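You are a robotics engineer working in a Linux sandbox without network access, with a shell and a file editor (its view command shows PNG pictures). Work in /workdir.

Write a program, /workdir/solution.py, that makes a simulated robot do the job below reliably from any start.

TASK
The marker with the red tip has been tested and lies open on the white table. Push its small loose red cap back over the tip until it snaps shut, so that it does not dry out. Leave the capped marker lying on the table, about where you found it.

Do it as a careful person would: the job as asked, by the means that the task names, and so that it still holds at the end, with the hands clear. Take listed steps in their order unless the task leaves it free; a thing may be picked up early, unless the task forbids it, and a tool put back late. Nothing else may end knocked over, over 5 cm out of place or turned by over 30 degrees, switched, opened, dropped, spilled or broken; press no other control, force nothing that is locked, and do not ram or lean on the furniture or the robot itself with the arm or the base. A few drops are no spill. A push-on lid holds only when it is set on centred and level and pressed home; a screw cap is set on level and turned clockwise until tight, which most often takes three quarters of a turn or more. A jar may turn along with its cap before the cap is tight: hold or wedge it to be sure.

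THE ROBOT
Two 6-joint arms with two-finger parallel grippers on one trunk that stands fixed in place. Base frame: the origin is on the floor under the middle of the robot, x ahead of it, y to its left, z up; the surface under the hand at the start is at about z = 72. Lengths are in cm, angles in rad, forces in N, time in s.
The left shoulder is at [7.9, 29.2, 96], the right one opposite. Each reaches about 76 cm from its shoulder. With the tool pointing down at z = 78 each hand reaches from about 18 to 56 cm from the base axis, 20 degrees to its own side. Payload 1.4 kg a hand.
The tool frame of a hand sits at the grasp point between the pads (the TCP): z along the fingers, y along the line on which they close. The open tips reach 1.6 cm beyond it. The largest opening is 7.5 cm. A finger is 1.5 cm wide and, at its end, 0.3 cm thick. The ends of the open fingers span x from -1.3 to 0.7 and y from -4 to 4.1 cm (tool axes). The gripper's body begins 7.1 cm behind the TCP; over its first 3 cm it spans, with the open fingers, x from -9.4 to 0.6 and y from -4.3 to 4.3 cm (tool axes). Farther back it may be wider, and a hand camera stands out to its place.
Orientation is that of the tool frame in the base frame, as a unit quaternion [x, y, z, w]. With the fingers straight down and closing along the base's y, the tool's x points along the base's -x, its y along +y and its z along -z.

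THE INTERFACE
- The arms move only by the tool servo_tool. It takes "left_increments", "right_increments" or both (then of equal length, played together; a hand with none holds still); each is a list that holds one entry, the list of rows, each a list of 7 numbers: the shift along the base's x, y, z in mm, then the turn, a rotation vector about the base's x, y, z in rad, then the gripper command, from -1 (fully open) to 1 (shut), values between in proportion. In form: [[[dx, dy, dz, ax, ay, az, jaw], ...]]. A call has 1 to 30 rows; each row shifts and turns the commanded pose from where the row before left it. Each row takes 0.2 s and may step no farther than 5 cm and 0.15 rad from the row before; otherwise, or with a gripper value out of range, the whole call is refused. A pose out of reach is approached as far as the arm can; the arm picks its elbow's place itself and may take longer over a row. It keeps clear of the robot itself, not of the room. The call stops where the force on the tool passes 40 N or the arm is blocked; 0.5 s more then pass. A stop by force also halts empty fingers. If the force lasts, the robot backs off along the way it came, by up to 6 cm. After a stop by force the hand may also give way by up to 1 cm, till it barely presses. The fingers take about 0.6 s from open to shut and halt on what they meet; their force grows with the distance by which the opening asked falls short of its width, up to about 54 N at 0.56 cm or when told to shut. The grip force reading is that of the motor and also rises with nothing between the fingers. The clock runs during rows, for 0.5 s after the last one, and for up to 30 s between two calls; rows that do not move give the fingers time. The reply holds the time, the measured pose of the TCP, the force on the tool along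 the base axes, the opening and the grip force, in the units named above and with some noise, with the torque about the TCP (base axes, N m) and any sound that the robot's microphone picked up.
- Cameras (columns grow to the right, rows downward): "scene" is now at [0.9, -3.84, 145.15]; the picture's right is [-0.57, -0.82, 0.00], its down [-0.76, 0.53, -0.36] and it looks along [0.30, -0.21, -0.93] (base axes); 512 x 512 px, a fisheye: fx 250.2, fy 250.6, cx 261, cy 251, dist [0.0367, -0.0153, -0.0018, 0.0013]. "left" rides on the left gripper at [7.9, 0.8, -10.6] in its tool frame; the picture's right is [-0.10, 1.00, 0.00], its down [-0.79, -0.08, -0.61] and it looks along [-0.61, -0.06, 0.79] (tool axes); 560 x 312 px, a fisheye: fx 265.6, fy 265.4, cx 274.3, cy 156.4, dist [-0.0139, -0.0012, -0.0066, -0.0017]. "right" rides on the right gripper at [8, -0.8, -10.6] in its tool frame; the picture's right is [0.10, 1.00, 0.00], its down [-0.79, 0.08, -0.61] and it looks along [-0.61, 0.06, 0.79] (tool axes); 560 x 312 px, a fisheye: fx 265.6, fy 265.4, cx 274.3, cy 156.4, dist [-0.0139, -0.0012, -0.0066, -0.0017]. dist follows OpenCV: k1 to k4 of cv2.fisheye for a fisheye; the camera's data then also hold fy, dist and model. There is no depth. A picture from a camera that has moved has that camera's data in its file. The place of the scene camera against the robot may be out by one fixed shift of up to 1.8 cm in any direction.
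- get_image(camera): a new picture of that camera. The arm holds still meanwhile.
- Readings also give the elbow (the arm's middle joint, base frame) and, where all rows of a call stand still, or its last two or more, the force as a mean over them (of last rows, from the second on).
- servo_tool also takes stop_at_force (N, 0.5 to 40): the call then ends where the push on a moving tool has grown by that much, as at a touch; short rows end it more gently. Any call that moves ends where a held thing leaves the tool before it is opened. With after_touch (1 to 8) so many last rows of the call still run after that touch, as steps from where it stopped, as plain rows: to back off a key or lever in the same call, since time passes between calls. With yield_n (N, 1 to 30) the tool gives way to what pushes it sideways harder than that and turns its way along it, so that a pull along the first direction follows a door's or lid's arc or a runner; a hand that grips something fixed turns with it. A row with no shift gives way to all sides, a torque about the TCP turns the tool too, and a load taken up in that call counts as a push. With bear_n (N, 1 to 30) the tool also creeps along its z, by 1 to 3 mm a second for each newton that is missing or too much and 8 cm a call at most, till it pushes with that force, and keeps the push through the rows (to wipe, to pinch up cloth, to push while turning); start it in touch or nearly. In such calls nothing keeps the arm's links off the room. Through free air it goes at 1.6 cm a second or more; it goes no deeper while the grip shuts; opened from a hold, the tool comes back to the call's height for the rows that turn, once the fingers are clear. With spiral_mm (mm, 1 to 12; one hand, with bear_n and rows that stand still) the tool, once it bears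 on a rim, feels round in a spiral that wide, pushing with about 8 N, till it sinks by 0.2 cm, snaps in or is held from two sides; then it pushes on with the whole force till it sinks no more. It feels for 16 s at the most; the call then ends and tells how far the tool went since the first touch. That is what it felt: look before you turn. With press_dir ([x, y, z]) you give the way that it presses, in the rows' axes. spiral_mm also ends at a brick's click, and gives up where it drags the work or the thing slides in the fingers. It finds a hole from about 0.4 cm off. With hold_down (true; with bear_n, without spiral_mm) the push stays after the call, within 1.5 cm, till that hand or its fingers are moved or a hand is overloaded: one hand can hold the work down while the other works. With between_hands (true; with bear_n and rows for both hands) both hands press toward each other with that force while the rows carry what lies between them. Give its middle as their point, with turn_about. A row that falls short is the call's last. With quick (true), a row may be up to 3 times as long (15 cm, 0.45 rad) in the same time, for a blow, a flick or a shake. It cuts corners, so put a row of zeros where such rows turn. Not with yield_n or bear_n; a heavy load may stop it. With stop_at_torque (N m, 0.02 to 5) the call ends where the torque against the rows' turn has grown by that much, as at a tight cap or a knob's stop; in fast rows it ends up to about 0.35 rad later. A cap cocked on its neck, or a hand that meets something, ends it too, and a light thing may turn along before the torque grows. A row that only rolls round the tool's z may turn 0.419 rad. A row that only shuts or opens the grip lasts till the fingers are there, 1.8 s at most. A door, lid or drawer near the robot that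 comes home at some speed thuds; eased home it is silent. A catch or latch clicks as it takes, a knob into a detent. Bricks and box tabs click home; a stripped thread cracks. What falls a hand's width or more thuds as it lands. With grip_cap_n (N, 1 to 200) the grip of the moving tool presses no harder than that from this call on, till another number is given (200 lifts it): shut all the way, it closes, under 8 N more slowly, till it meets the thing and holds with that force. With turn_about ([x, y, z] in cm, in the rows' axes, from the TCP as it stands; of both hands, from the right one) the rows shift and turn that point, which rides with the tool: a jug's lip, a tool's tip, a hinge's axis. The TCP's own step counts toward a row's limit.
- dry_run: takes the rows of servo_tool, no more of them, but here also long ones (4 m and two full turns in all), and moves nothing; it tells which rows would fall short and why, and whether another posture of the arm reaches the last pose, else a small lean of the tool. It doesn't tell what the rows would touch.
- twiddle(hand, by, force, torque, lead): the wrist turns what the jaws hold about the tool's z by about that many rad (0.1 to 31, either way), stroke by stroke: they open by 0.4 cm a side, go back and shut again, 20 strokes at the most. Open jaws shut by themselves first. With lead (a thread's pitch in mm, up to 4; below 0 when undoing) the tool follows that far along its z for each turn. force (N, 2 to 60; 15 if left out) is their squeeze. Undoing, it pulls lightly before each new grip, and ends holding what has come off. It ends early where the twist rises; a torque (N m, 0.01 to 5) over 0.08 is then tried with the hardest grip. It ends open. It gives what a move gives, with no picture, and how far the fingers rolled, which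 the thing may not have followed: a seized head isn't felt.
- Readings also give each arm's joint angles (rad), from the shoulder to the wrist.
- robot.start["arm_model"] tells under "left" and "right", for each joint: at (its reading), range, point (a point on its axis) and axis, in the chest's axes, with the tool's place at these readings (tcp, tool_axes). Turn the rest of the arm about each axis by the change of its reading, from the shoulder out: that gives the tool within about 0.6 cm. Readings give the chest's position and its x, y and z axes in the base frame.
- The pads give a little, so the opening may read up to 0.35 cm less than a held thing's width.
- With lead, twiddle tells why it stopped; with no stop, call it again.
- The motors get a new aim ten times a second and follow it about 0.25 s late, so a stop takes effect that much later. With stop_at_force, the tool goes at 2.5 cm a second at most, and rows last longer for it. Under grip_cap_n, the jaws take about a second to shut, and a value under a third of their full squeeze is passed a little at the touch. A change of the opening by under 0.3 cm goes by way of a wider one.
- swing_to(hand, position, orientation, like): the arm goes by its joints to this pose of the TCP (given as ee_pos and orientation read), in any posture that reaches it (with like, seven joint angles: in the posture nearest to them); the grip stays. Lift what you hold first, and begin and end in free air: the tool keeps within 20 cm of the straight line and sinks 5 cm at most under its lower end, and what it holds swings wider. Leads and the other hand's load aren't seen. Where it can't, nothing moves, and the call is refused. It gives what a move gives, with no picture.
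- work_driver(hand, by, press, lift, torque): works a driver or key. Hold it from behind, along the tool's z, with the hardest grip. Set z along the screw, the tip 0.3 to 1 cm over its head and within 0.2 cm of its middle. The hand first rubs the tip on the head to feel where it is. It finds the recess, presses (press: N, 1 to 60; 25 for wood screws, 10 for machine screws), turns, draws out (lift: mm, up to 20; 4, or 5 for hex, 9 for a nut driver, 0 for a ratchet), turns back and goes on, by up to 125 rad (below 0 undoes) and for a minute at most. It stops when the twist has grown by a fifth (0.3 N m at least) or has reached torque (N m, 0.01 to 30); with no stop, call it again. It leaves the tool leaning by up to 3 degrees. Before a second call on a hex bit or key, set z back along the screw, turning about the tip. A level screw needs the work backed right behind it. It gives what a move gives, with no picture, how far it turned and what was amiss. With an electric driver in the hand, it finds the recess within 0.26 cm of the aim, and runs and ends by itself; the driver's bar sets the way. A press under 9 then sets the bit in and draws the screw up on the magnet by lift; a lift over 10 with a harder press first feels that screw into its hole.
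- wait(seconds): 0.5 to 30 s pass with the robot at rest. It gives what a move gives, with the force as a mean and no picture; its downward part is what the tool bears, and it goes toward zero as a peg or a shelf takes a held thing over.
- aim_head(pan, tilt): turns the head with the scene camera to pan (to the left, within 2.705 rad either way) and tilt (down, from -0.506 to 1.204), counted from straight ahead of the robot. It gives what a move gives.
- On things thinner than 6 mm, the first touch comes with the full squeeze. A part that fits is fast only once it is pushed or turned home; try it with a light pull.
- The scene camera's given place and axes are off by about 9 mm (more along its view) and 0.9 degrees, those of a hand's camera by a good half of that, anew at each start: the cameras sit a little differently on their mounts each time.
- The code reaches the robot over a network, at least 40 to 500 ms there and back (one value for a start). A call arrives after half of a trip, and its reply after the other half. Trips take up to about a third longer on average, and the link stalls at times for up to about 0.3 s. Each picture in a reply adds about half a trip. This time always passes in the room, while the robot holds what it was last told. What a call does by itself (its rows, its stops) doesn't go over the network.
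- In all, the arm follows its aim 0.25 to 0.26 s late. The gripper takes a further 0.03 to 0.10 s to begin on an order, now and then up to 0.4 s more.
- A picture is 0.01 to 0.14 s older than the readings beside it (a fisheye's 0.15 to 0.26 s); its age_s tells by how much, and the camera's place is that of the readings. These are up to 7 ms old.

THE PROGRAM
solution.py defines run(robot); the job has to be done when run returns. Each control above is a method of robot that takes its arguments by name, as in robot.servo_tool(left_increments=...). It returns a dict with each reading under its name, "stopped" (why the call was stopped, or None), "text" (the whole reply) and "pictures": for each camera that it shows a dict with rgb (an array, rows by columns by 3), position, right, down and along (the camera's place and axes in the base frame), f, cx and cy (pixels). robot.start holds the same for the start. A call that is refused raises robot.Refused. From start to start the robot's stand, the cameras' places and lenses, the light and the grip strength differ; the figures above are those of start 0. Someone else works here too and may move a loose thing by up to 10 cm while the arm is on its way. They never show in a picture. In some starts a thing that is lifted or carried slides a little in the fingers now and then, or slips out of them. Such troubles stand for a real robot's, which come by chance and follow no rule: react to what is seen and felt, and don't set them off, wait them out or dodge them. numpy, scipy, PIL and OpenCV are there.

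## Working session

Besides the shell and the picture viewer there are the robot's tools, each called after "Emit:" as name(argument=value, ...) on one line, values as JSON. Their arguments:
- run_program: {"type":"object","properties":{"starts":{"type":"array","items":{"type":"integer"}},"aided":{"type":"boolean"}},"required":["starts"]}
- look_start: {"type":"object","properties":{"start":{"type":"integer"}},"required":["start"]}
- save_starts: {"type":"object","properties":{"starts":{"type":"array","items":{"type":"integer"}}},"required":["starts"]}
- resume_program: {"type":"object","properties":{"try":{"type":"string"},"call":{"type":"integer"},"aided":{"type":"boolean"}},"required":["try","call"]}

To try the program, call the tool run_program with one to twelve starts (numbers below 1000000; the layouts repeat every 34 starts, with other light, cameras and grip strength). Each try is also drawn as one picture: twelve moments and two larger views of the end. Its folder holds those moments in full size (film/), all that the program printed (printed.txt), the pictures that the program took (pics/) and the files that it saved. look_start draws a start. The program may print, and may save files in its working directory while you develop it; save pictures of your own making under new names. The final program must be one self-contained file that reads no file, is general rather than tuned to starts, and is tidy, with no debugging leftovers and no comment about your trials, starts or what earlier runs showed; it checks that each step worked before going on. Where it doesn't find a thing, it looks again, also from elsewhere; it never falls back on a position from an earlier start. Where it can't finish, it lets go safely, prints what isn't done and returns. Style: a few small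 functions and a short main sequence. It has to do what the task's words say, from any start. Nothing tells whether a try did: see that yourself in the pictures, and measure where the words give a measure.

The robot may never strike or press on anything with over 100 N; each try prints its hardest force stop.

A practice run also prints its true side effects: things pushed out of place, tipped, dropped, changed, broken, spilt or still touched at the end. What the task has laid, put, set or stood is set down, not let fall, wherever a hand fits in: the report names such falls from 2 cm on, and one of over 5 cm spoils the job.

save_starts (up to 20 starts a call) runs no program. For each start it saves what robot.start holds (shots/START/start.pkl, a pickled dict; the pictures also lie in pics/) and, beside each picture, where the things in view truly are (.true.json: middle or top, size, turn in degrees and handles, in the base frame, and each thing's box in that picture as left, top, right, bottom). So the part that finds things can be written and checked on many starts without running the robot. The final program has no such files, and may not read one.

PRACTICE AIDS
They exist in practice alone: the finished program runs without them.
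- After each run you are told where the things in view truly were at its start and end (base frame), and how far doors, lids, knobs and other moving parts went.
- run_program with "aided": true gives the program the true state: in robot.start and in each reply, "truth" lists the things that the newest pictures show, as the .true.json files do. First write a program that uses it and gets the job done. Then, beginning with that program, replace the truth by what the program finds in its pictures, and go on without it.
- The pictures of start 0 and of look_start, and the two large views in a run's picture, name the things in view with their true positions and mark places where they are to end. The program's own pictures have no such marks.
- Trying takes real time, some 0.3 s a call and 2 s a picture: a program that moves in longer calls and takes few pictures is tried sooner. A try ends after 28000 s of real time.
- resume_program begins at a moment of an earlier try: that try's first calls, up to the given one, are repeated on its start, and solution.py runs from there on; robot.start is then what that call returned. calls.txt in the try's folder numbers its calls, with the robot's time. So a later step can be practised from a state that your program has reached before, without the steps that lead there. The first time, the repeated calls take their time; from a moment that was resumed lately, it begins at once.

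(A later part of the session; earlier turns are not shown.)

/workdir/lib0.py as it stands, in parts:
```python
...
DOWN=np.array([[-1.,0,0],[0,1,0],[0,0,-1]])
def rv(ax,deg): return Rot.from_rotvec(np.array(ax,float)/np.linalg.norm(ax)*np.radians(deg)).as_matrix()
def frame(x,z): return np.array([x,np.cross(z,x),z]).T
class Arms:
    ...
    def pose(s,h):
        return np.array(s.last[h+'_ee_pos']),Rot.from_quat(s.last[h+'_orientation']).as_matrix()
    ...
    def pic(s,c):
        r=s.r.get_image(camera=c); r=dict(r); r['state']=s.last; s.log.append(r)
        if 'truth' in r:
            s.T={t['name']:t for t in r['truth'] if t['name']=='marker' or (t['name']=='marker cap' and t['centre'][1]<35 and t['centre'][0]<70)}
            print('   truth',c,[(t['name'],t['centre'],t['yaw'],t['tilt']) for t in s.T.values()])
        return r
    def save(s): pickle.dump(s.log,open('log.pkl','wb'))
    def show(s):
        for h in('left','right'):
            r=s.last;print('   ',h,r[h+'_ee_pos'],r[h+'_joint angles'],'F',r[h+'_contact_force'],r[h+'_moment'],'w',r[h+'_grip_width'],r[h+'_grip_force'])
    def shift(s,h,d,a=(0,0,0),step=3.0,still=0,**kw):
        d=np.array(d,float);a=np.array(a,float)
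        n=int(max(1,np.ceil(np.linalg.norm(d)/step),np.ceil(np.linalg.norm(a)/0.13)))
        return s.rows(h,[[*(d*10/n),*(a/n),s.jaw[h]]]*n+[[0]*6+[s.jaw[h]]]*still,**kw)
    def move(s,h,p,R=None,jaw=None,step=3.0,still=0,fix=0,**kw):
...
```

View /workdir/pics/m.png

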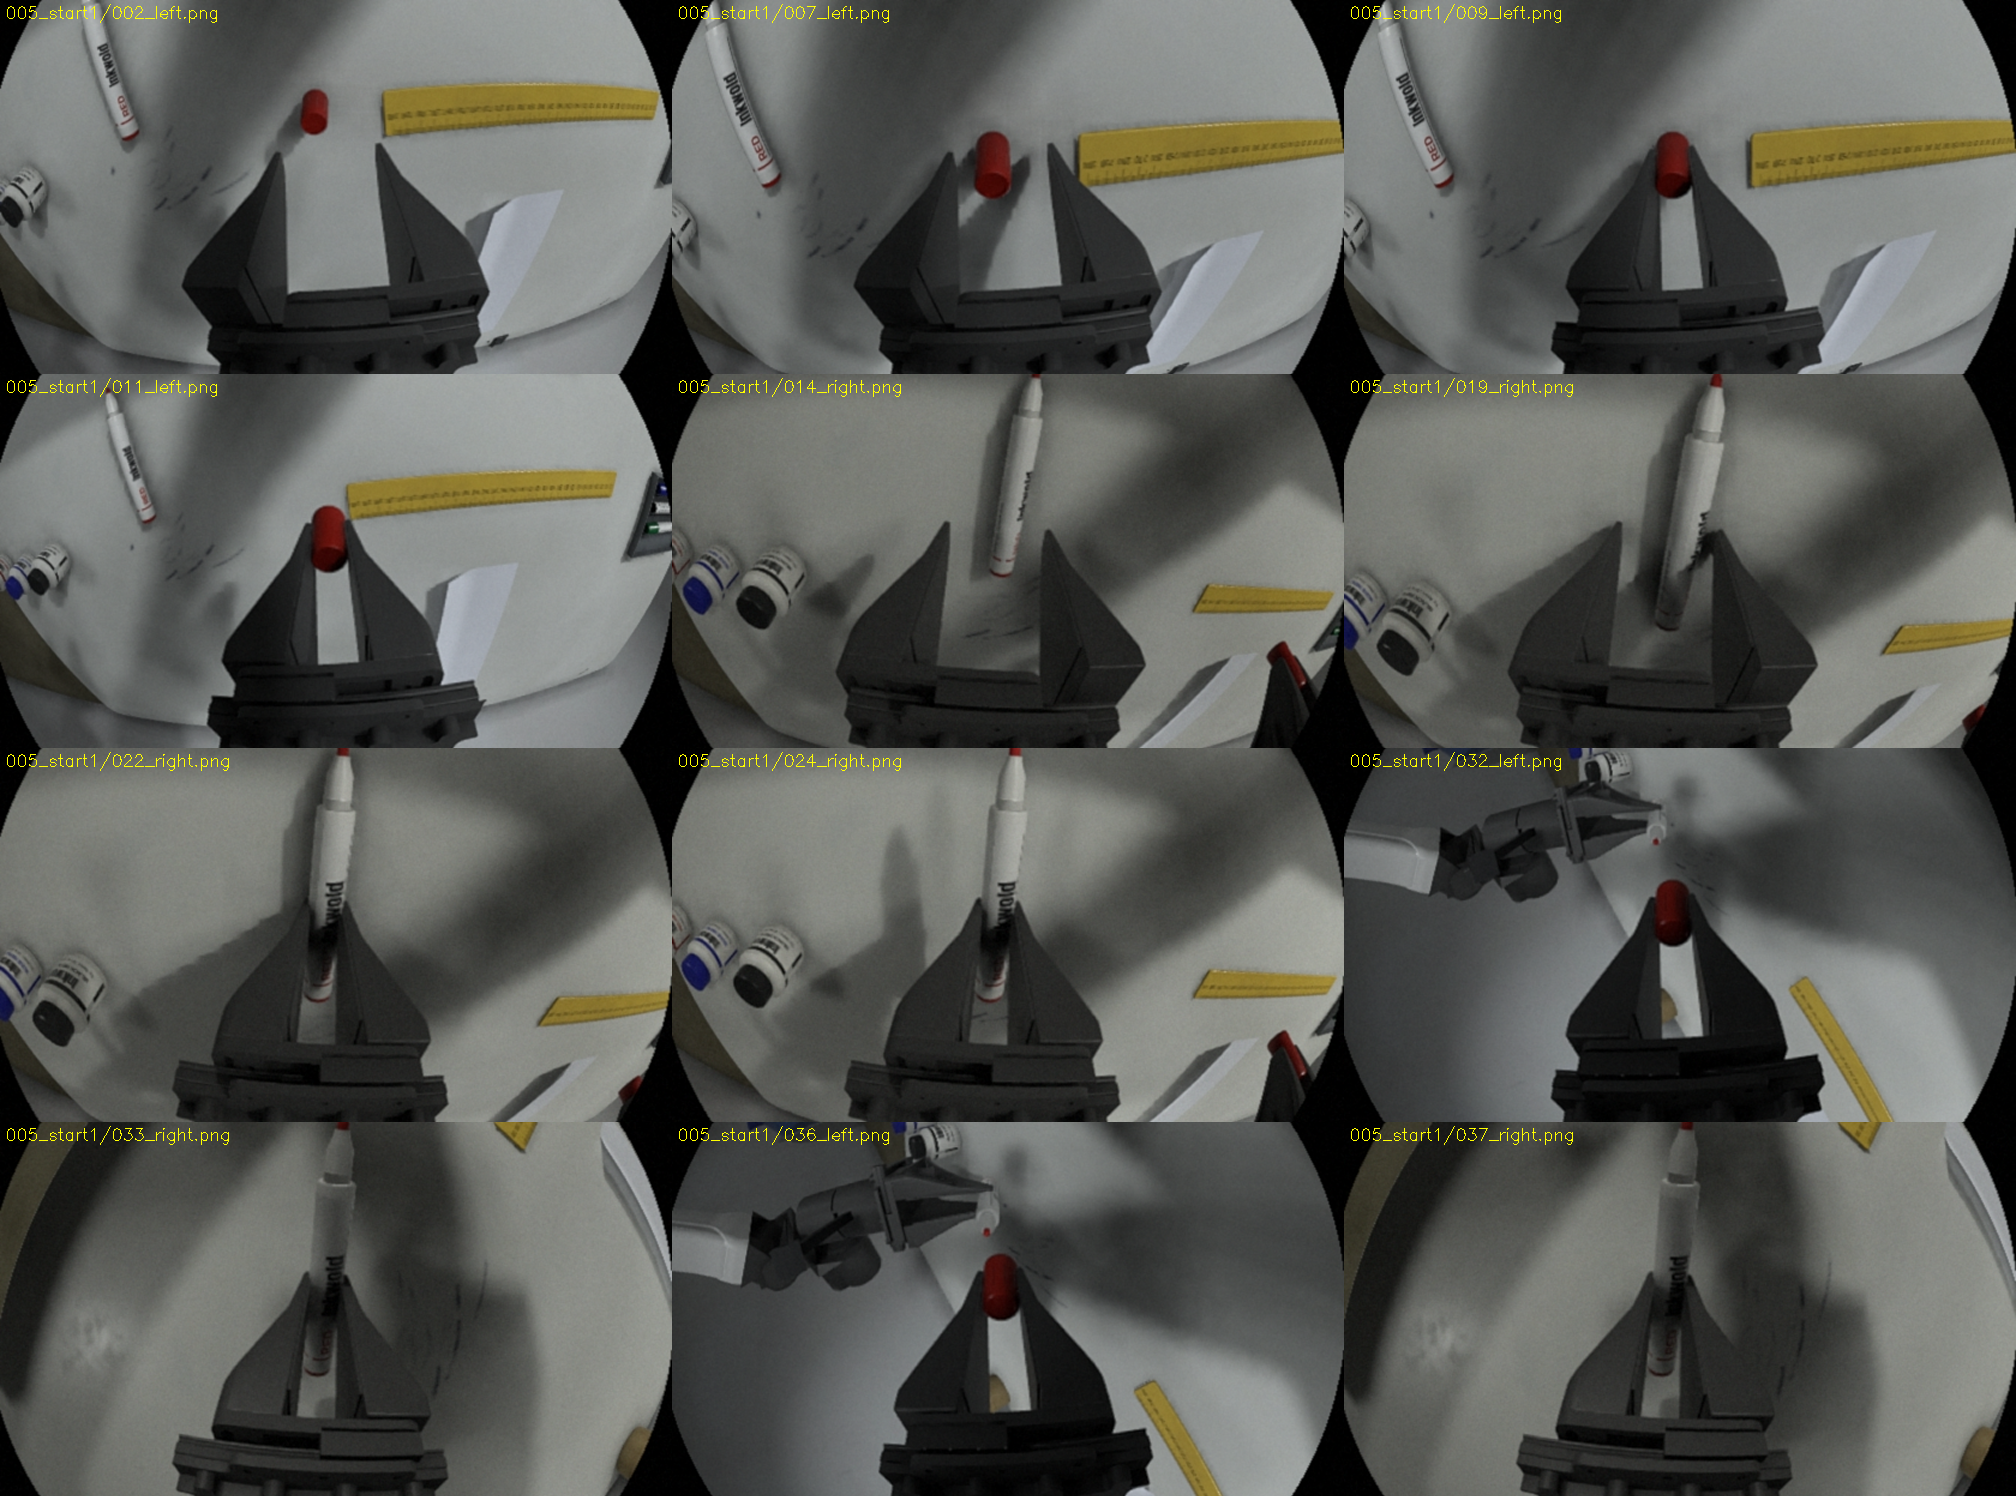

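View /workdir/pics/m2.png

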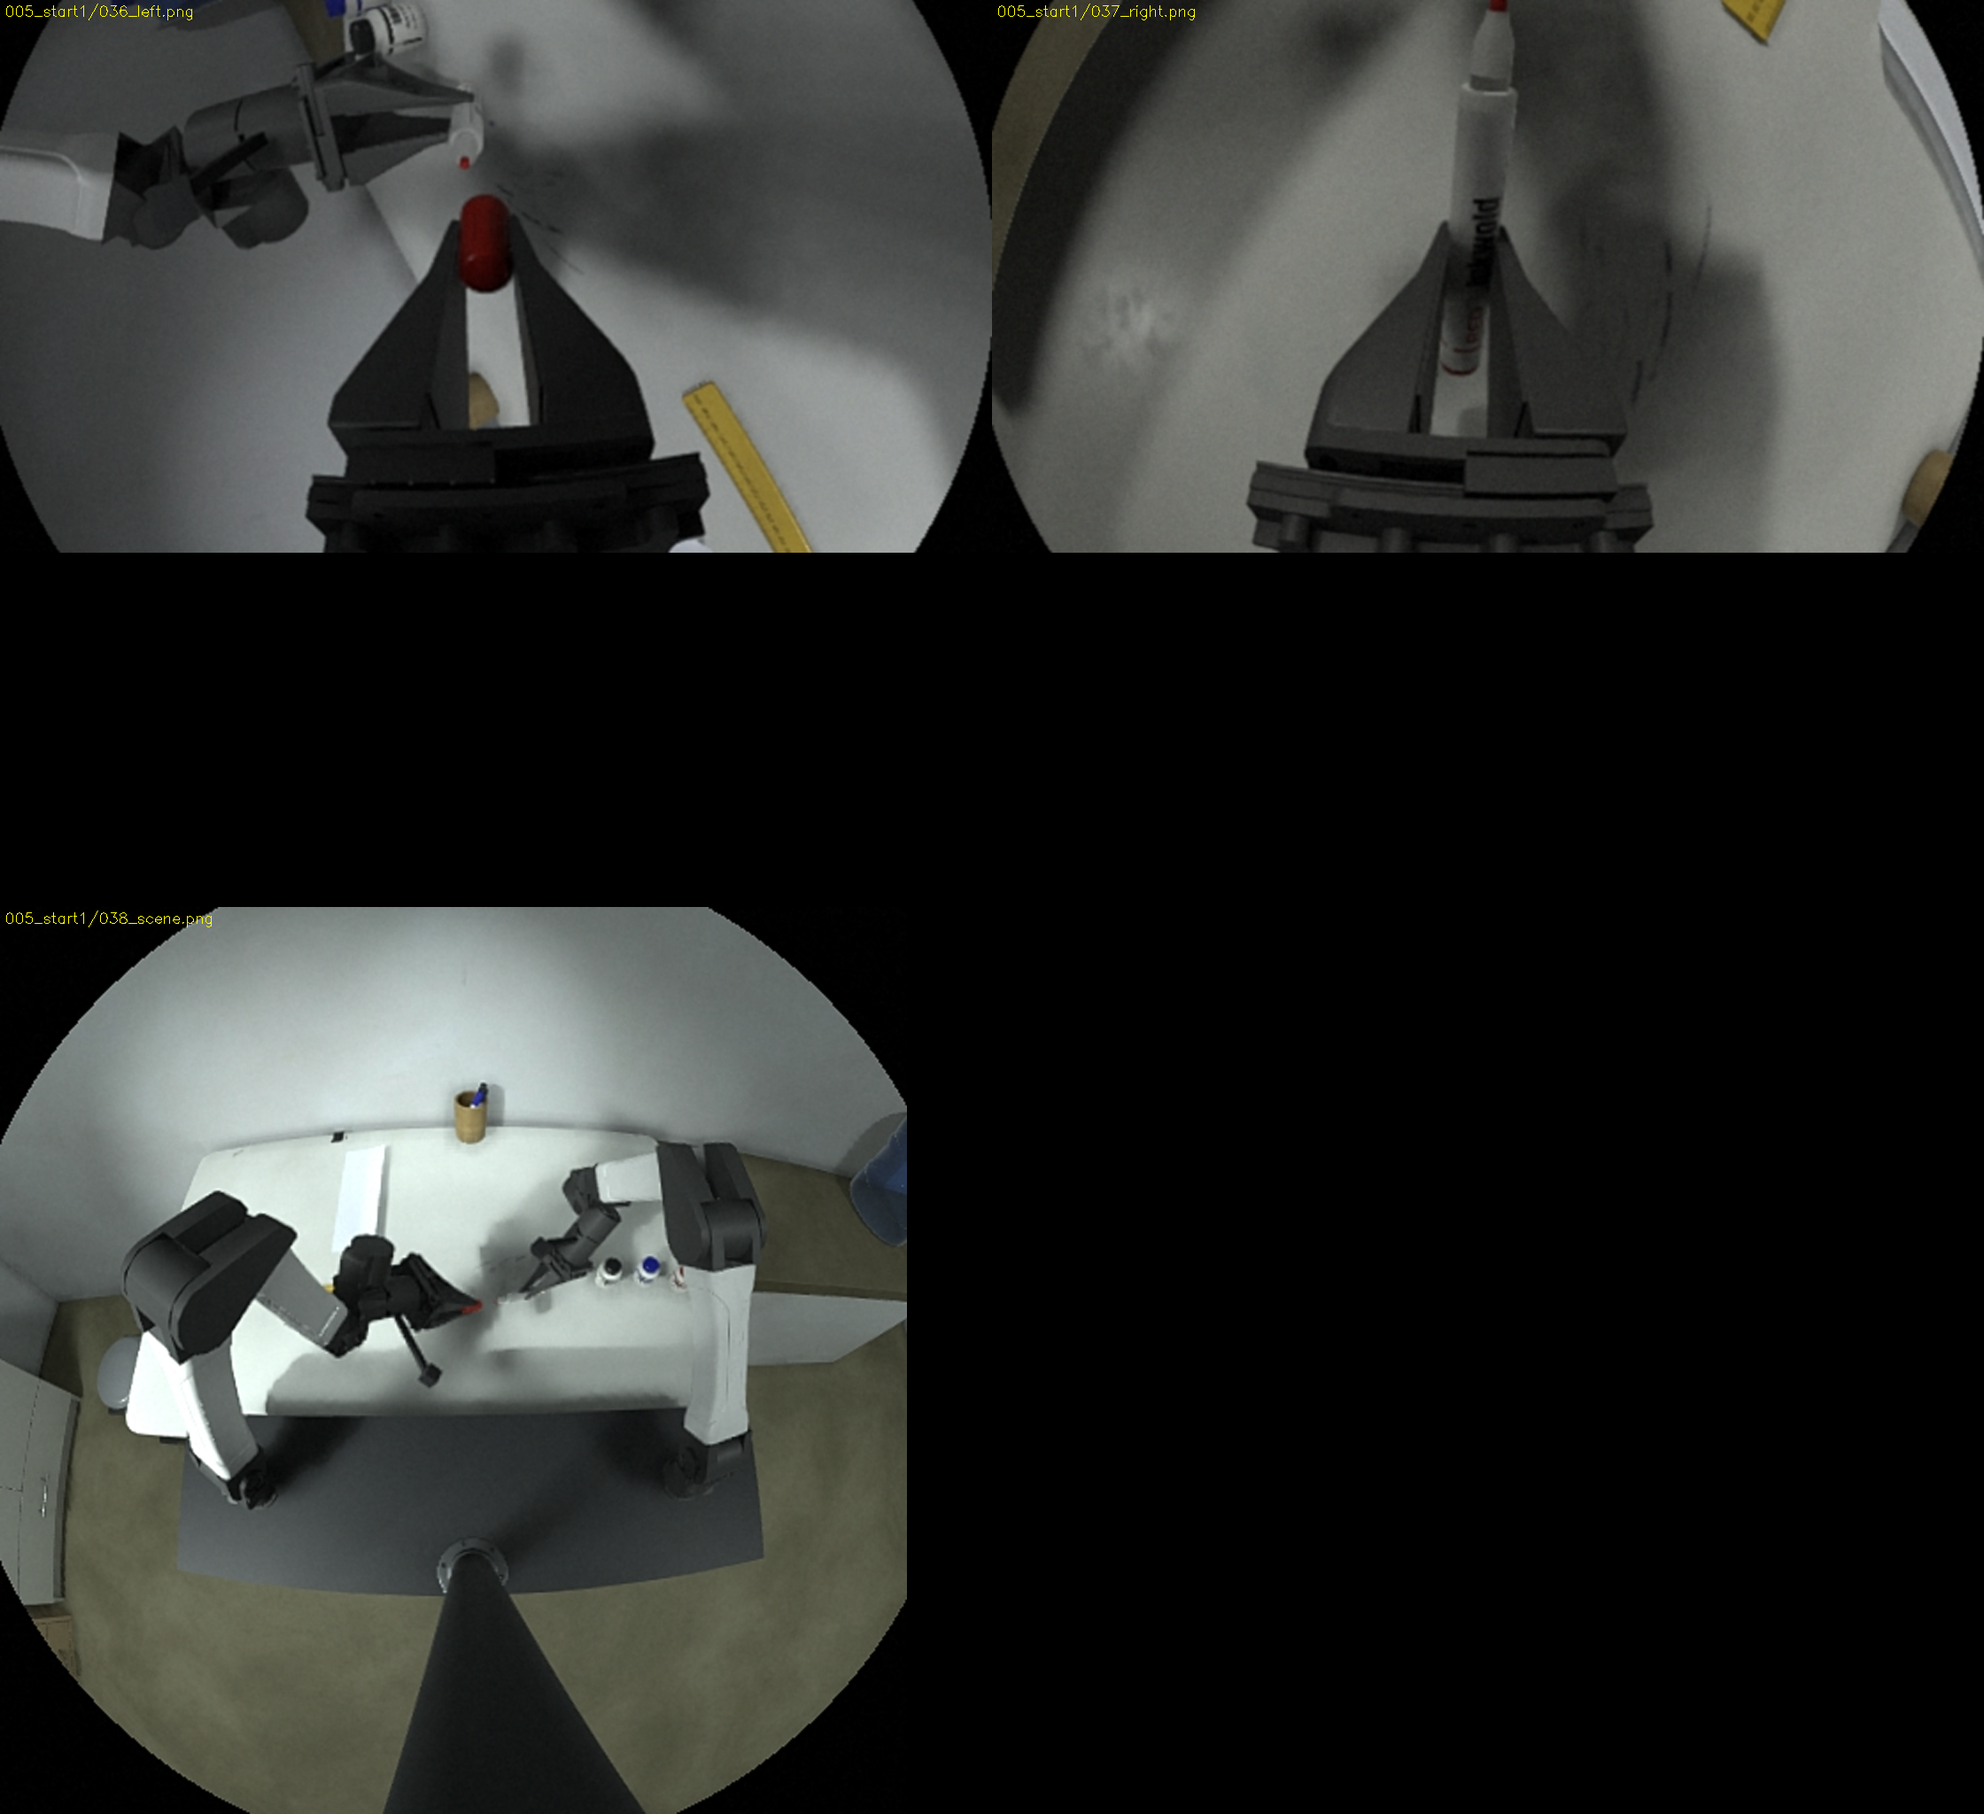

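```bash
cd /workdir; cat lib0.py > solution.py; cat >> solution.py <<'E'
def axis(yaw,e):
    a=np.radians(yaw);b=np.radians(e)
    u=np.array([np.cos(a)*np.cos(b),np.sin(a)*np.cos(b),np.sin(b)]);side=np.array([-np.sin(a),np.cos(a),0]);return u,side,np.cross(u,side)
def run(robot):
    A=Arms(robot)
    for t in robot.start['truth']:
        if t['name']=='marker':m=np.array(t['centre'])
        if t['name']=='marker cap' and t['tilt']==0:c=np.array(t['centre'])
    A.move('left',c+[0,0,6],DOWN,jaw=-0.2)
    A.move('left',c+[0,0,1.3],DOWN,step=1,fix=3)
    A.move('left',None,jaw=1,still=3)
    A.move('left',c+[-3,3,12],DOWN)
    g=m+[-2.1,0,0]
    A.move('right',g+[0,0,5],DOWN,jaw=-0.2)
    A.move('right',g+[0,0,0.8],DOWN,step=1,fix=3)
    A.move('right',None,jaw=1,still=3)
    A.move('right',g+[0,0,8],DOWN)
    A.pic('right'); dy=A.T['marker']['yaw']+90
    u,side,up=axis(120,30)
    nib=np.array([36,-4,74.5+13.2*u[2]])
    A.move('left',nib+(3+4)*u,frame(side,-u),fix=1)
    A.move('right',nib-4.5*u+1.0*up,frame(u,-up),fix=2)
    A.move('left',nib+(3+1.5)*u,frame(side,-u),fix=1)
    for i in range(4):
        A.pic('left')
        um=axis(120+dy,90-A.T['marker']['tilt'])[0]; uc=axis(120,90-A.T['marker cap']['tilt'])[0]
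        d=(A.T['marker']['centre']+(6.6+0.7)*um)-(A.T['marker cap']['centre']-1.7*uc)
        print('d',d)
        if np.linalg.norm(d-um*(d@um))<0.12 and abs(d@um)<0.3:break
        A.shift('left',d)
    A.pic('right')
    for i in range(16):
        A.shift('left',-0.4*um,still=2)
        A.show()
        A.pic('right');A.pic('left')
        print('  dist',(np.array(A.T['marker cap']['centre'])-A.T['marker']['centre'])@um)
    A.save()
E
```

```text
(no output)
```

Emit:
run_program(starts=[1], aided=true)

```text
start 1: the program ran to its end; ended at 60 s after 75 calls; force stops 0; side effects: marker red was pushed out of place; marker red is still touched; marker red/cap is still touched; picture: runs/006_start1/film.png
truly, at the start (base frame, cm): marker middle [36.4, -10.0, 72.8], turned -90.0 degrees; refill pot cap middle [45.5, -27.5, 77.2], turned -2.0 degrees; ink refill pot middle [45.5, -27.5, 74.8], turned -2.0 degrees; refill pot cap middle [46.0, -35.5, 77.2], turned -16.0 degrees; ink refill pot middle [46.0, -35.5, 74.8], turned -16.0 degrees; marker cap middle [43.0, 4.0, 73.7], turned -90.0 degrees; refill pot cap middle [45.0, -43.5, 77.2], turned -32.0 degrees; ink refill pot middle [45.0, -43.5, 74.8], turned -32.0 degrees; ruler middle [43.8, 24.0, 72.1], turned -88.0 degrees
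truly, at the end (base frame, cm): marker middle [40.3, -11.2, 77.3], turned -144.0 degrees; marker cap middle [37.8, -7.0, 79.8], turned -62.0 degrees; refill pot cap middle [45.5, -27.5, 77.2], turned -2.0 degrees; ink refill pot middle [45.5, -27.5, 74.8], turned -2.0 degrees; refill pot cap middle [46.0, -35.5, 77.2], turned -16.0 degrees; ink refill pot middle [46.0, -35.5, 74.8], turned -16.0 degrees; ruler middle [43.8, 24.0, 72.1], turned -88.0 degrees; refill pot cap middle [45.0, -43.5, 77.2], turned -32.0 degrees; ink refill pot middle [45.0, -43.5, 74.8], turned -32.0 degrees; paper strip middle [68.1, 22.6, 72.4], its own corners [[53.2, 27.2, 72.0], [53.3, 17.9, 73.8], [83.0, 18.2, 73.3], [82.9, 27.6, 72.0]], 100% lying open
[36.57, -5.6, 81.27] [0.654, 0.67, 0.0, 2.323, -0.873, 1.23, 1.365] F [-3.0, 5.1, 3.9] [-0.14, -0.1, -0.06] w 1.55 55.0
    right [38.64, -8.46, 79.23] [0.284, 0.799, 0.0, 1.665, 0.799, 1.084, 1.312] F [1.2, -2.4, 0.3] [0.12, 0.04, -0.01] w 1.42 55.0
   truth right [('marker', [39.6, -10.1, 77.7], -143.0, 62), ('marker cap', [37.1, -6.0, 80.4], -61.0, 59)]
   truth left [('marker', [39.6, -10.1, 77.7], -143.0, 62), ('marker cap', [37.1, -6.0, 80.4], -61.0, 59)]
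  dist 5.504568463889292
    left [36.77, -5.84, 81.14] [0.656, 0.681, 0.0, 2.309, -0.873, 1.23, 1.365] F [-4.0, 4.6, 3.6] [-0.21, -0.19, -0.03] w 1.55 54.8
    right [38.81, -8.69, 79.13] [0.279, 0.799, 0.0, 1.665, 0.796, 1.091, 1.312] F [0.2, -2.1, 0.2] [0.16, 0.13, 0.0] w 1.42 55.5
   truth right [('marker', [39.8, -10.4, 77.6], -143.0, 62), ('marker cap', [37.3, -6.2, 80.3], -62.0, 60)]
   truth left [('marker', [39.8, -10.4, 77.6], -143.0, 62), ('marker cap', [37.3, -6.2, 80.3], -62.0, 60)]
  dist 5.5770777237808575
    left [36.95, -6.02, 81.04] [0.656, 0.693, 0.0, 2.297, -0.873, 1.227, 1.365] F [-4.7, 6.8, 4.7] [-0.2, -0.2, -0.01] w 1.55 54.5
    right [38.94, -8.89, 79.04] [0.276, 0.799, 0.0, 1.665, 0.794, 1.098, 1.312] F [0.3, -3.7, 0.1] [0.23, 0.16, 0.01] w 1.42 54.8
   truth right [('marker', [40.0, -10.6, 77.5], -144.0, 63), ('marker cap', [37.4, -6.4, 80.2], -62.0, 60)]
   truth left [('marker', [40.0, -10.6, 77.5], -144.0, 63), ('marker cap', [37.4, -6.4, 80.2], -62.0, 60)]
  dist 5.625985837127659
    left [37.14, -6.3, 80.88] [0.658, 0.705, 0.0, 2.283, -0.873, 1.227, 1.365] F [-3.9, 7.2, 3.1] [-0.26, -0.23, -0.07] w 1.55 54.9
    right [39.13, -9.13, 78.9] [0.271, 0.801, 0.0, 1.665, 0.789, 1.108, 1.312] F [0.6, -4.9, -0.7] [0.26, 0.19, 0.04] w 1.42 55.2
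   truth right [('marker', [40.2, -10.9, 77.4], -144.0, 63), ('marker cap', [37.6, -6.7, 80.0], -62.0, 60)]
   truth left [('marker', [40.2, -10.9, 77.4], -144.0, 63), ('marker cap', [37.6, -6.7, 80.0], -62.0, 60)]
  dist 5.577504875103022
    left [37.32, -6.56, 80.68] [0.66, 0.719, 0.0, 2.265, -0.873, 1.225, 1.365] F [-5.6, 7.4, 4.2] [-0.28, -0.21, -0.02] w 1.55 55.8
    right [39.29, -9.37, 78.78] [0.267, 0.801, 0.0, 1.665, 0.785, 1.121, 1.312] F [1.1, -5.3, -0.6] [0.25, 0.15, -0.03] w 1.42 55.6
   truth right [('marker', [40.3, -11.2, 77.3], -144.0, 63), ('marker cap', [37.8, -7.0, 79.8], -62.0, 60)]
   truth left [('marker', [40.3, -11.2, 77.3], -144.0, 63), ('marker cap', [37.8, -7.0, 79.8], -62.0, 60)]
  dist 5.480115799731588
```

```bash
cd /workdir; tail -n +14 runs/006_start1/printed.txt | grep -v "truth right" | cut -c1-200; python3 - <<'E'
import glob,cv2,numpy as np
fs=sorted(glob.glob('runs/006_start1/pics/*right.png'))[2:]
a=[cv2.resize(cv2.imread(f)[0:190,220:350],None,fx=2,fy=2,interpolation=cv2.INTER_CUBIC) for f in fs[0:16:2]]
fs=sorted(glob.glob('runs/006_start1/pics/*left.png'))[-17:]
b=[cv2.resize(cv2.imread(f)[30:220,205:335],None,fx=2,fy=2,interpolation=cv2.INTER_CUBIC) for f in fs[0:16:2]]
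cv2.imwrite('pics/m.png',np.clip(np.vstack([np.hstack(a),np.hstack(b)])*1.6,0,255).astype(np.uint8))
E
```

```text
left to [32.97  1.25 84.6 ] err [0.41 0.22 0.78] [-0.2  -0.83  0.71] F [0.2, -0.2, 2.7] w 1.55 54.9 None 21.5
left to [32.97  1.25 84.6 ] err [-0.08  0.16 -0.14] [0.06 0.27 0.1 ] F [-0.5, 1.2, 2.3] w 1.55 55.2 None 22.4
right to [38.2  -7.81 79.72] err [0.37 0.22 1.04] [-0.39 -1.87  0.19] F [1.8, 1.2, -0.5] w 1.43 54.8 None 24.9
right to [38.2  -7.81 79.72] err [-0.11  0.03 -0.16] [-0.25  0.44 -0.16] F [-2.4, 0.3, 0.8] w 1.43 54.5 None 25.7
right to [38.2  -7.81 79.72] err [-0.04  0.07 -0.14] [-0.11  0.19 -0.08] F [1.6, 0.4, 0.0] w 1.43 55.7 None 26.6
left to [34.05 -0.62 83.35] err [-0.48 -0.01 -0.26] [ 0.13  0.83 -0.61] F [-2.7, 2.8, 2.6] w 1.55 55.0 None 27.5
left to [34.05 -0.62 83.35] err [ 0.09 -0.1   0.11] [-0.32 -0.32 -0.03] F [-0.5, 0.7, 1.8] w 1.55 55.2 None 28.4
   truth left [('marker', [39.0, -9.2, 78.0], -142.0, 61), ('marker cap', [34.5, -1.3, 82.6], -61.0, 59)]
d [ 0.2  -1.34 -0.19]
   truth left [('marker', [39.0, -9.2, 78.0], -142.0, 61), ('marker cap', [34.8, -2.3, 82.3], -61.0, 59)]
d [-0.1  -0.34  0.11]
   truth left [('marker', [39.0, -9.2, 78.0], -142.0, 61), ('marker cap', [34.7, -2.7, 82.4], -61.0, 59)]
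d [0.   0.06 0.01]
    left [34.41, -2.54, 83.12] [0.621, 0.531, 0.0, 2.485, -0.888, 1.204, 1.346] F [-1.8, 1.8, 2.9] [-0.03, 0.04, -0.04] w 1.55 54.9
    right [38.15, -7.78, 79.56] [0.297, 0.799, 0.0, 1.665, 0.81, 1.063, 1.314] F [0.8, 0.1, 0.9] [-0.05, -0.01, -0.02] w 1.43 54.9
   truth left [('marker', [39.0, -9.2, 78.0], -142.0, 61), ('marker cap', [34.9, -3.0, 82.3], -61.0, 59)]
  dist 8.585488127555108
    left [34.58, -2.92, 82.99] [0.627, 0.543, 0.0, 2.47, -0.89, 1.21, 1.349] F [-0.8, 1.0, 2.2] [0.0, 0.0, -0.02] w 1.55 54.8
    right [38.15, -7.78, 79.56] [0.297, 0.799, 0.0, 1.665, 0.81, 1.063, 1.314] F [0.7, 0.1, -0.1] [-0.05, 0.01, -0.02] w 1.43 55.4
   truth left [('marker', [39.0, -9.2, 78.0], -142.0, 60), ('marker cap', [35.1, -3.4, 82.1], -61.0, 59)]
  dist 8.100672937245976
    left [34.89, -3.18, 82.84] [0.628, 0.557, 0.0, 2.454, -0.89, 1.211, 1.351] F [-1.5, 2.0, 1.6] [-0.02, -0.02, -0.06] w 1.55 54.9
    right [38.15, -7.79, 79.55] [0.297, 0.799, 0.0, 1.665, 0.808, 1.063, 1.314] F [-0.3, 0.5, 0.0] [-0.08, 0.02, -0.04] w 1.42 55.1
   truth left [('marker', [39.0, -9.2, 78.0], -142.0, 60), ('marker cap', [35.4, -3.6, 82.0], -61.0, 59)]
  dist 7.7604491153978135
    left [35.02, -3.43, 82.65] [0.632, 0.569, 0.0, 2.442, -0.89, 1.213, 1.353] F [-1.9, 2.1, 2.7] [0.0, 0.03, -0.01] w 1.55 55.7
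    right [38.14, -7.79, 79.55] [0.297, 0.799, 0.0, 1.665, 0.808, 1.063, 1.314] F [0.7, -0.1, -0.3] [-0.07, 0.02, -0.03] w 1.42 55.4
   truth left [('marker', [39.0, -9.2, 78.0], -142.0, 60), ('marker cap', [35.5, -3.9, 81.8], -61.0, 59)]
  dist 7.397051298327049
    left [35.17, -3.73, 82.48] [0.637, 0.583, 0.0, 2.428, -0.89, 1.216, 1.354] F [-1.6, 1.9, 2.3] [0.03, -0.01, -0.07] w 1.55 55.0
    right [38.15, -7.8, 79.53] [0.297, 0.799, 0.0, 1.665, 0.808, 1.063, 1.314] F [-0.2, 0.1, 0.8] [-0.01, 0.03, -0.03] w 1.42 55.1
   truth left [('marker', [39.0, -9.2, 78.0], -142.0, 60), ('marker cap', [35.7, -4.2, 81.6], -61.0, 59)]
  dist 6.984745367909482
    left [35.41, -3.96, 82.31] [0.639, 0.595, 0.0, 2.414, -0.888, 1.22, 1.356] F [-1.7, 2.3, 1.9] [-0.03, -0.01, -0.02] w 1.55 55.1
    right [38.15, -7.8, 79.53] [0.297, 0.799, 0.0, 1.665, 0.808, 1.063, 1.314] F [0.5, 0.5, 0.6] [-0.08, 0.02, 0.0] w 1.42 54.4
   truth left [('marker', [39.0, -9.2, 78.0], -142.0, 60), ('marker cap', [35.9, -4.4, 81.4], -62.0, 59)]
  dist 6.64494869738349
    left [35.62, -4.3, 82.06] [0.642, 0.611, 0.0, 2.398, -0.888, 1.225, 1.358] F [-1.5, 1.9, 2.7] [-0.03, -0.03, -0.05] w 1.55 54.8
    right [38.15, -7.81, 79.53] [0.297, 0.799, 0.0, 1.665, 0.808, 1.063, 1.314] F [-0.2, 0.3, 0.8] [-0.07, 0.03, -0.01] w 1.42 55.8
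   truth left [('marker', [39.0, -9.2, 78.0], -142.0, 60), ('marker cap', [36.1, -4.7, 81.2], -62.0, 59)]
  dist 6.232642766965924
    left [35.77, -4.56, 81.84] [0.646, 0.625, 0.0, 2.382, -0.888, 1.227, 1.36] F [-1.5, 0.2, 2.5] [-0.05, -0.06, -0.07] w 1.55 55.2
    right [38.15, -7.81, 79.53] [0.297, 0.799, 0.0, 1.665, 0.808, 1.063, 1.314] F [-0.3, 0.4, 1.4] [-0.08, -0.03, -0.02] w 1.42 55.3
   truth left [('marker', [39.0, -9.2, 78.0], -142.0, 60), ('marker cap', [36.3, -5.0, 81.0], -62.0, 59)]
  dist 5.8203368365483605
    left [35.99, -4.8, 81.7] [0.648, 0.635, 0.0, 2.368, -0.883, 1.227, 1.36] F [-2.6, 3.4, 3.0] [0.0, -0.05, -0.04] w 1.55 55.2
    right [38.24, -7.9, 79.5] [0.295, 0.799, 0.0, 1.665, 0.806, 1.063, 1.312] F [-0.6, -0.2, 0.6] [0.01, 0.02, -0.03] w 1.42 54.9
   truth left [('marker', [39.1, -9.4, 78.0], -142.0, 61), ('marker cap', [36.5, -5.2, 80.8], -62.0, 59)]
  dist 5.674466799152291
    left [36.21, -5.13, 81.54] [0.651, 0.651, 0.0, 2.351, -0.883, 1.229, 1.363] F [-2.4, 2.3, 3.5] [-0.02, -0.07, -0.03] w 1.55 54.6
    right [38.38, -8.1, 79.4] [0.291, 0.799, 0.0, 1.665, 0.805, 1.072, 1.312] F [0.1, -0.9, -0.1] [0.05, 0.13, -0.03] w 1.42 54.6
   truth left [('marker', [39.4, -9.7, 77.9], -143.0, 61), ('marker cap', [36.7, -5.6, 80.7], -62.0, 60)]
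  dist 5.650865652607524
    left [36.37, -5.31, 81.44] [0.653, 0.658, 0.0, 2.339, -0.876, 1.229, 1.363] F [-2.8, 3.3, 3.3] [-0.05, -0.07, 0.0] w 1.55 55.1
    right [38.51, -8.26, 79.29] [0.288, 0.799, 0.0, 1.665, 0.801, 1.079, 1.312] F [-0.1, -1.4, 0.7] [0.07, 0.09, -0.08] w 1.42 55.1
   truth left [('marker', [39.5, -9.9, 77.8], -143.0, 62), ('marker cap', [36.9, -5.8, 80.6], -61.0, 59)]
  dist 5.601957539260726
      ['heard: snap']
    left [36.57, -5.6, 81.27] [0.654, 0.67, 0.0, 2.323, -0.873, 1.23, 1.365] F [-3.0, 5.1, 3.9] [-0.14, -0.1, -0.06] w 1.55 55.0
    right [38.64, -8.46, 79.23] [0.284, 0.799, 0.0, 1.665, 0.799, 1.084, 1.312] F [1.2, -2.4, 0.3] [0.12, 0.04, -0.01] w 1.42 55.0
   truth left [('marker', [39.6, -10.1, 77.7], -143.0, 62), ('marker cap', [37.1, -6.0, 80.4], -61.0, 59)]
  dist 5.504568463889292
    left [36.77, -5.84, 81.14] [0.656, 0.681, 0.0, 2.309, -0.873, 1.23, 1.365] F [-4.0, 4.6, 3.6] [-0.21, -0.19, -0.03] w 1.55 54.8
    right [38.81, -8.69, 79.13] [0.279, 0.799, 0.0, 1.665, 0.796, 1.091, 1.312] F [0.2, -2.1, 0.2] [0.16, 0.13, 0.0] w 1.42 55.5
   truth left [('marker', [39.8, -10.4, 77.6], -143.0, 62), ('marker cap', [37.3, -6.2, 80.3], -62.0, 60)]
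  dist 5.5770777237808575
    left [36.95, -6.02, 81.04] [0.656, 0.693, 0.0, 2.297, -0.873, 1.227, 1.365] F [-4.7, 6.8, 4.7] [-0.2, -0.2, -0.01] w 1.55 54.5
    right [38.94, -8.89, 79.04] [0.276, 0.799, 0.0, 1.665, 0.794, 1.098, 1.312] F [0.3, -3.7, 0.1] [0.23, 0.16, 0.01] w 1.42 54.8
   truth left [('marker', [40.0, -10.6, 77.5], -144.0, 63), ('marker cap', [37.4, -6.4, 80.2], -62.0, 60)]
  dist 5.625985837127659
    left [37.14, -6.3, 80.88] [0.658, 0.705, 0.0, 2.283, -0.873, 1.227, 1.365] F [-3.9, 7.2, 3.1] [-0.26, -0.23, -0.07] w 1.55 54.9
    right [39.13, -9.13, 78.9] [0.271, 0.801, 0.0, 1.665, 0.789, 1.108, 1.312] F [0.6, -4.9, -0.7] [0.26, 0.19, 0.04] w 1.42 55.2
   truth left [('marker', [40.2, -10.9, 77.4], -144.0, 63), ('marker cap', [37.6, -6.7, 80.0], -62.0, 60)]
  dist 5.577504875103022
    left [37.32, -6.56, 80.68] [0.66, 0.719, 0.0, 2.265, -0.873, 1.225, 1.365] F [-5.6, 7.4, 4.2] [-0.28, -0.21, -0.02] w 1.55 55.8
    right [39.29, -9.37, 78.78] [0.267, 0.801, 0.0, 1.665, 0.785, 1.121, 1.312] F [1.1, -5.3, -0.6] [0.25, 0.15, -0.03] w 1.42 55.6
   truth left [('marker', [40.3, -11.2, 77.3], -144.0, 63), ('marker cap', [37.8, -7.0, 79.8], -62.0, 60)]
  dist 5.480115799731588
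```

View /workdir/pics/m.png

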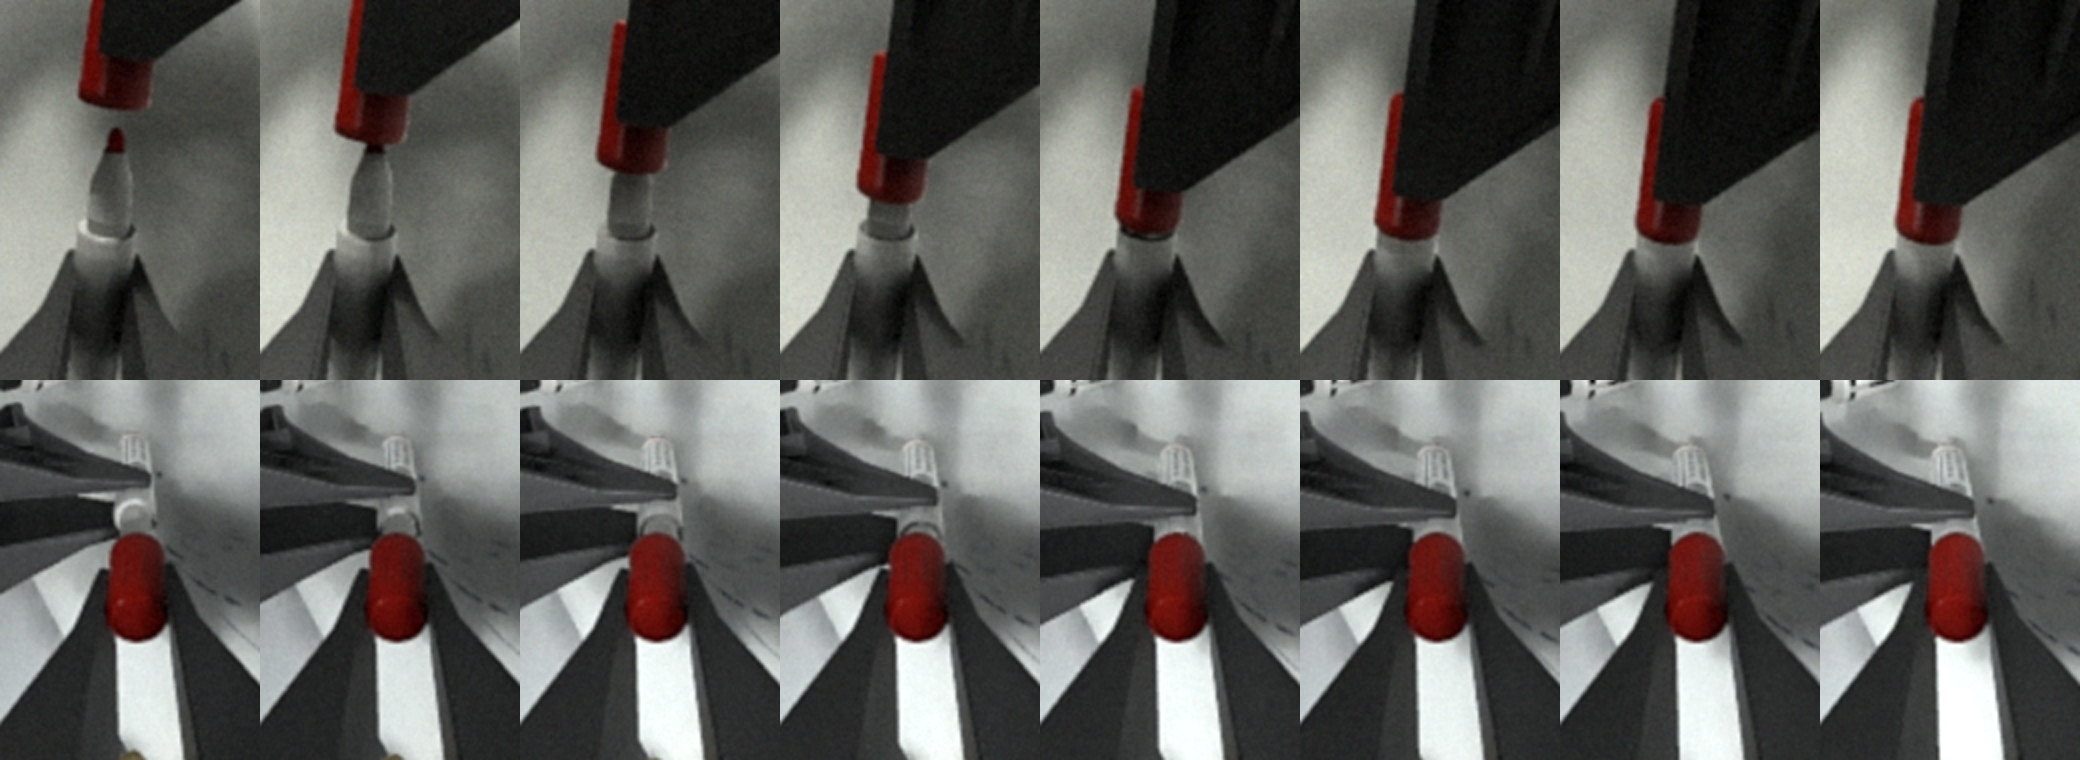

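```bash
cd /workdir; sed -n 18,30p runs/006_start1/calls.txt; cat lib0.py > solution.py; cat >> solution.py <<'E'
def axis(yaw,e):
    a=np.radians(yaw);b=np.radians(e)
    u=np.array([np.cos(a)*np.cos(b),np.sin(a)*np.cos(b),np.sin(b)]);side=np.array([-np.sin(a),np.cos(a),0]);return u,side,np.cross(u,side)
def run(robot):
    A=Arms(robot)
    um,side,up=axis(123,29)
    p0,R0=A.pose('left'); pr,Rr=A.pose('right'); mouth=p0+R0[:,2]*3
    for off,ax,deg in [((0,0),up,0),((0.3,0),up,0),((0,0.3),up,0),((0,0),up,10),((0,0),side,10),((0,0),side,-10),((0,0),up,-10),((0,0),up,18),((0,0),side,-18)]:
        print('=== case',off,ax,deg)
        R=rv(ax,deg)@R0; p=mouth+off[0]*side+off[1]*up-R[:,2]*3
        A.move('right',pr,Rr,fix=1)
        A.move('left',p+um*2,R)
        A.move('left',p,R,fix=2)
        A.pic('right')
        snap=None
        for i in range(8):
            r=A.shift('left',-0.8*um,step=0.27)
            if 'snap' in r['text']: snap=i;break
        A.show();A.pic('right')
        print('  SNAP',snap,'dist',np.linalg.norm(np.array(A.T['marker cap']['centre'])-A.T['marker']['centre']))
        back=0
        for i in range(14):
            r=A.shift('left',0.8*um,step=0.27)
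            print('  pull',i,(A.pose('left')[0]-A.pose('right')[0])@um,np.array(r['left_contact_force'])@um,np.array(r['right_contact_force'])@um)
            if (A.pose('left')[0]-A.pose('right')[0])@um>7.0:break
        A.pic('right')
    A.save()
E
```

```text
18 25.7 s servo_tool
19 26.6 s servo_tool
20 27.5 s servo_tool
21 28.4 s servo_tool
22 28.5 s get_image
23 29.5 s servo_tool
24 29.7 s get_image
25 30.6 s servo_tool
26 30.8 s get_image
27 31.1 s get_image
28 32.4 s servo_tool
29 32.6 s get_image
30 32.9 s get_image
```

Emit:
resume_program(try="006_start1", call=25, aided=true)

```text
start 1: the program ran to its end; ended at 268 s after 221 calls; force stops 0; side effects: marker red was pushed out of place; marker red is still touched; marker red/cap is still touched; picture: runs/007_start1/film.png
truly, at the start (base frame, cm): marker middle [36.4, -10.0, 72.8], turned -90.0 degrees; refill pot cap middle [45.5, -27.5, 77.2], turned -2.0 degrees; ink refill pot middle [45.5, -27.5, 74.8], turned -2.0 degrees; refill pot cap middle [46.0, -35.5, 77.2], turned -16.0 degrees; ink refill pot middle [46.0, -35.5, 74.8], turned -16.0 degrees; marker cap middle [43.0, 4.0, 73.7], turned -90.0 degrees; refill pot cap middle [45.0, -43.5, 77.2], turned -32.0 degrees; ink refill pot middle [45.0, -43.5, 74.8], turned -32.0 degrees; ruler middle [43.8, 24.0, 72.1], turned -88.0 degrees
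truly, at the end (base frame, cm): marker middle [38.9, -9.6, 78.1], turned -143.0 degrees; marker cap middle [34.6, -3.2, 82.1], turned -60.0 degrees; refill pot cap middle [45.5, -27.5, 77.2], turned -2.0 degrees; ink refill pot middle [45.5, -27.5, 74.8], turned -2.0 degrees; refill pot cap middle [46.0, -35.5, 77.2], turned -16.0 degrees; ink refill pot middle [46.0, -35.5, 74.8], turned -16.0 degrees; ruler middle [43.8, 24.0, 72.1], turned -88.0 degrees; refill pot cap middle [45.0, -43.5, 77.2], turned -32.0 degrees; ink refill pot middle [45.0, -43.5, 74.8], turned -32.0 degrees; paper strip middle [68.1, 22.6, 72.4], its own corners [[53.2, 27.2, 72.0], [53.3, 17.9, 73.8], [83.0, 18.2, 73.3], [82.9, 27.6, 72.0]], 100% lying open
pull 0 6.010652958266124 3.536915637700572 -7.251318568634657
  pull 1 6.11073389435571 2.0786973537094715 -6.033836900559944
  pull 2 6.246435911246646 0.5302906127850304 -4.8125572811711175
  pull 3 6.327716493612509 0.9080051302704295 -3.239726489399418
  pull 4 6.393016590152564 0.405952445268873 -3.7165093648592364
  pull 5 6.487405263907407 -2.371306494490441 -2.7755907455525333
  pull 6 6.6139552575770955 -4.960984211108856 -1.1230410944867866
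  pull 7 7.453874380871585 -5.638457004223057 -0.9991178435068183
   truth right [('marker', [39.5, -9.6, 78.2], -144.0, 67), ('marker cap', [34.3, -3.5, 82.1], -61.0, 61)]
=== case (0, 0) [-0.84 -0.54  0.  ] -18
right to [38.16 -7.78 79.54] err [-0.04  0.2   0.16] [0.35 0.05 0.17] F [3.0, 0.3, -1.6] w 1.42 55.5 None 241.4
right to [38.16 -7.78 79.54] err [-0.14  0.15  0.18] [0.32 0.49 0.11] F [-0.1, -0.7, -0.3] w 1.42 54.8 None 242.2
left to [33.58 -1.29 84.94] err [-0.31  0.18 -0.4 ] [-0.15  0.25 -0.01] F [-1.0, -0.2, -3.1] w 1.55 54.7 None 243.7
left to [34.53 -2.76 83.97] err [ 0.37 -0.18  0.98] [-0.62 -0.78 -0.05] F [-3.2, 3.8, 1.6] w 1.55 55.3 None 244.6
left to [34.53 -2.76 83.97] err [ 0.2  -0.08  0.16] [-0.05  0.05  0.04] F [-1.5, 2.4, 3.2] w 1.55 54.9 None 245.5
left to [34.53 -2.76 83.97] err [-0.17  0.04 -0.15] [ 0.26  0.27 -0.24] F [1.0, -1.2, 1.1] w 1.55 55.3 None 246.4
   truth right [('marker', [39.0, -9.2, 78.3], -143.0, 66), ('marker cap', [34.7, -3.0, 82.7], -60.0, 41)]
    left [37.07, -6.48, 80.89] [0.691, 0.604, 0.0, 2.042, -0.19, 1.319, 1.302] F [-4.9, 9.6, 6.5] [-0.18, -0.29, -0.03] w 1.55 55.2
    right [39.49, -9.72, 78.36] [0.271, 0.801, 0.0, 1.663, 0.782, 1.157, 1.311] F [1.3, -5.5, -2.4] [0.35, 0.23, 0.01] w 1.42 54.6
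   truth right [('marker', [40.6, -11.7, 77.1], -145.0, 72), ('marker cap', [37.5, -6.6, 79.8], -60.0, 41)]
  SNAP None dist 6.550572494064928
  pull 0 4.816559105023485 4.740521350175888 -5.289363479813116
  pull 1 4.897037012910685 0.43975094180391155 -5.9925209990052455
  pull 2 5.018659112195098 -1.450974725912598 -3.159608639191284
  pull 3 5.111446361873059 -1.6820090052756067 -1.682032328457788
  pull 4 5.221518709629528 -7.767670653833824 -1.1736444160586743
  pull 5 5.596876764361474 -4.310465347365277 -1.4577641186506278
  pull 6 6.422838112692065 -3.8492817961380235 -0.29635931522877546
  pull 7 7.245813626510257 -7.118483565369405 -0.8211923105549354
   truth right [('marker', [38.9, -9.6, 78.1], -143.0, 66), ('marker cap', [34.6, -3.2, 82.1], -60.0, 41)]
```

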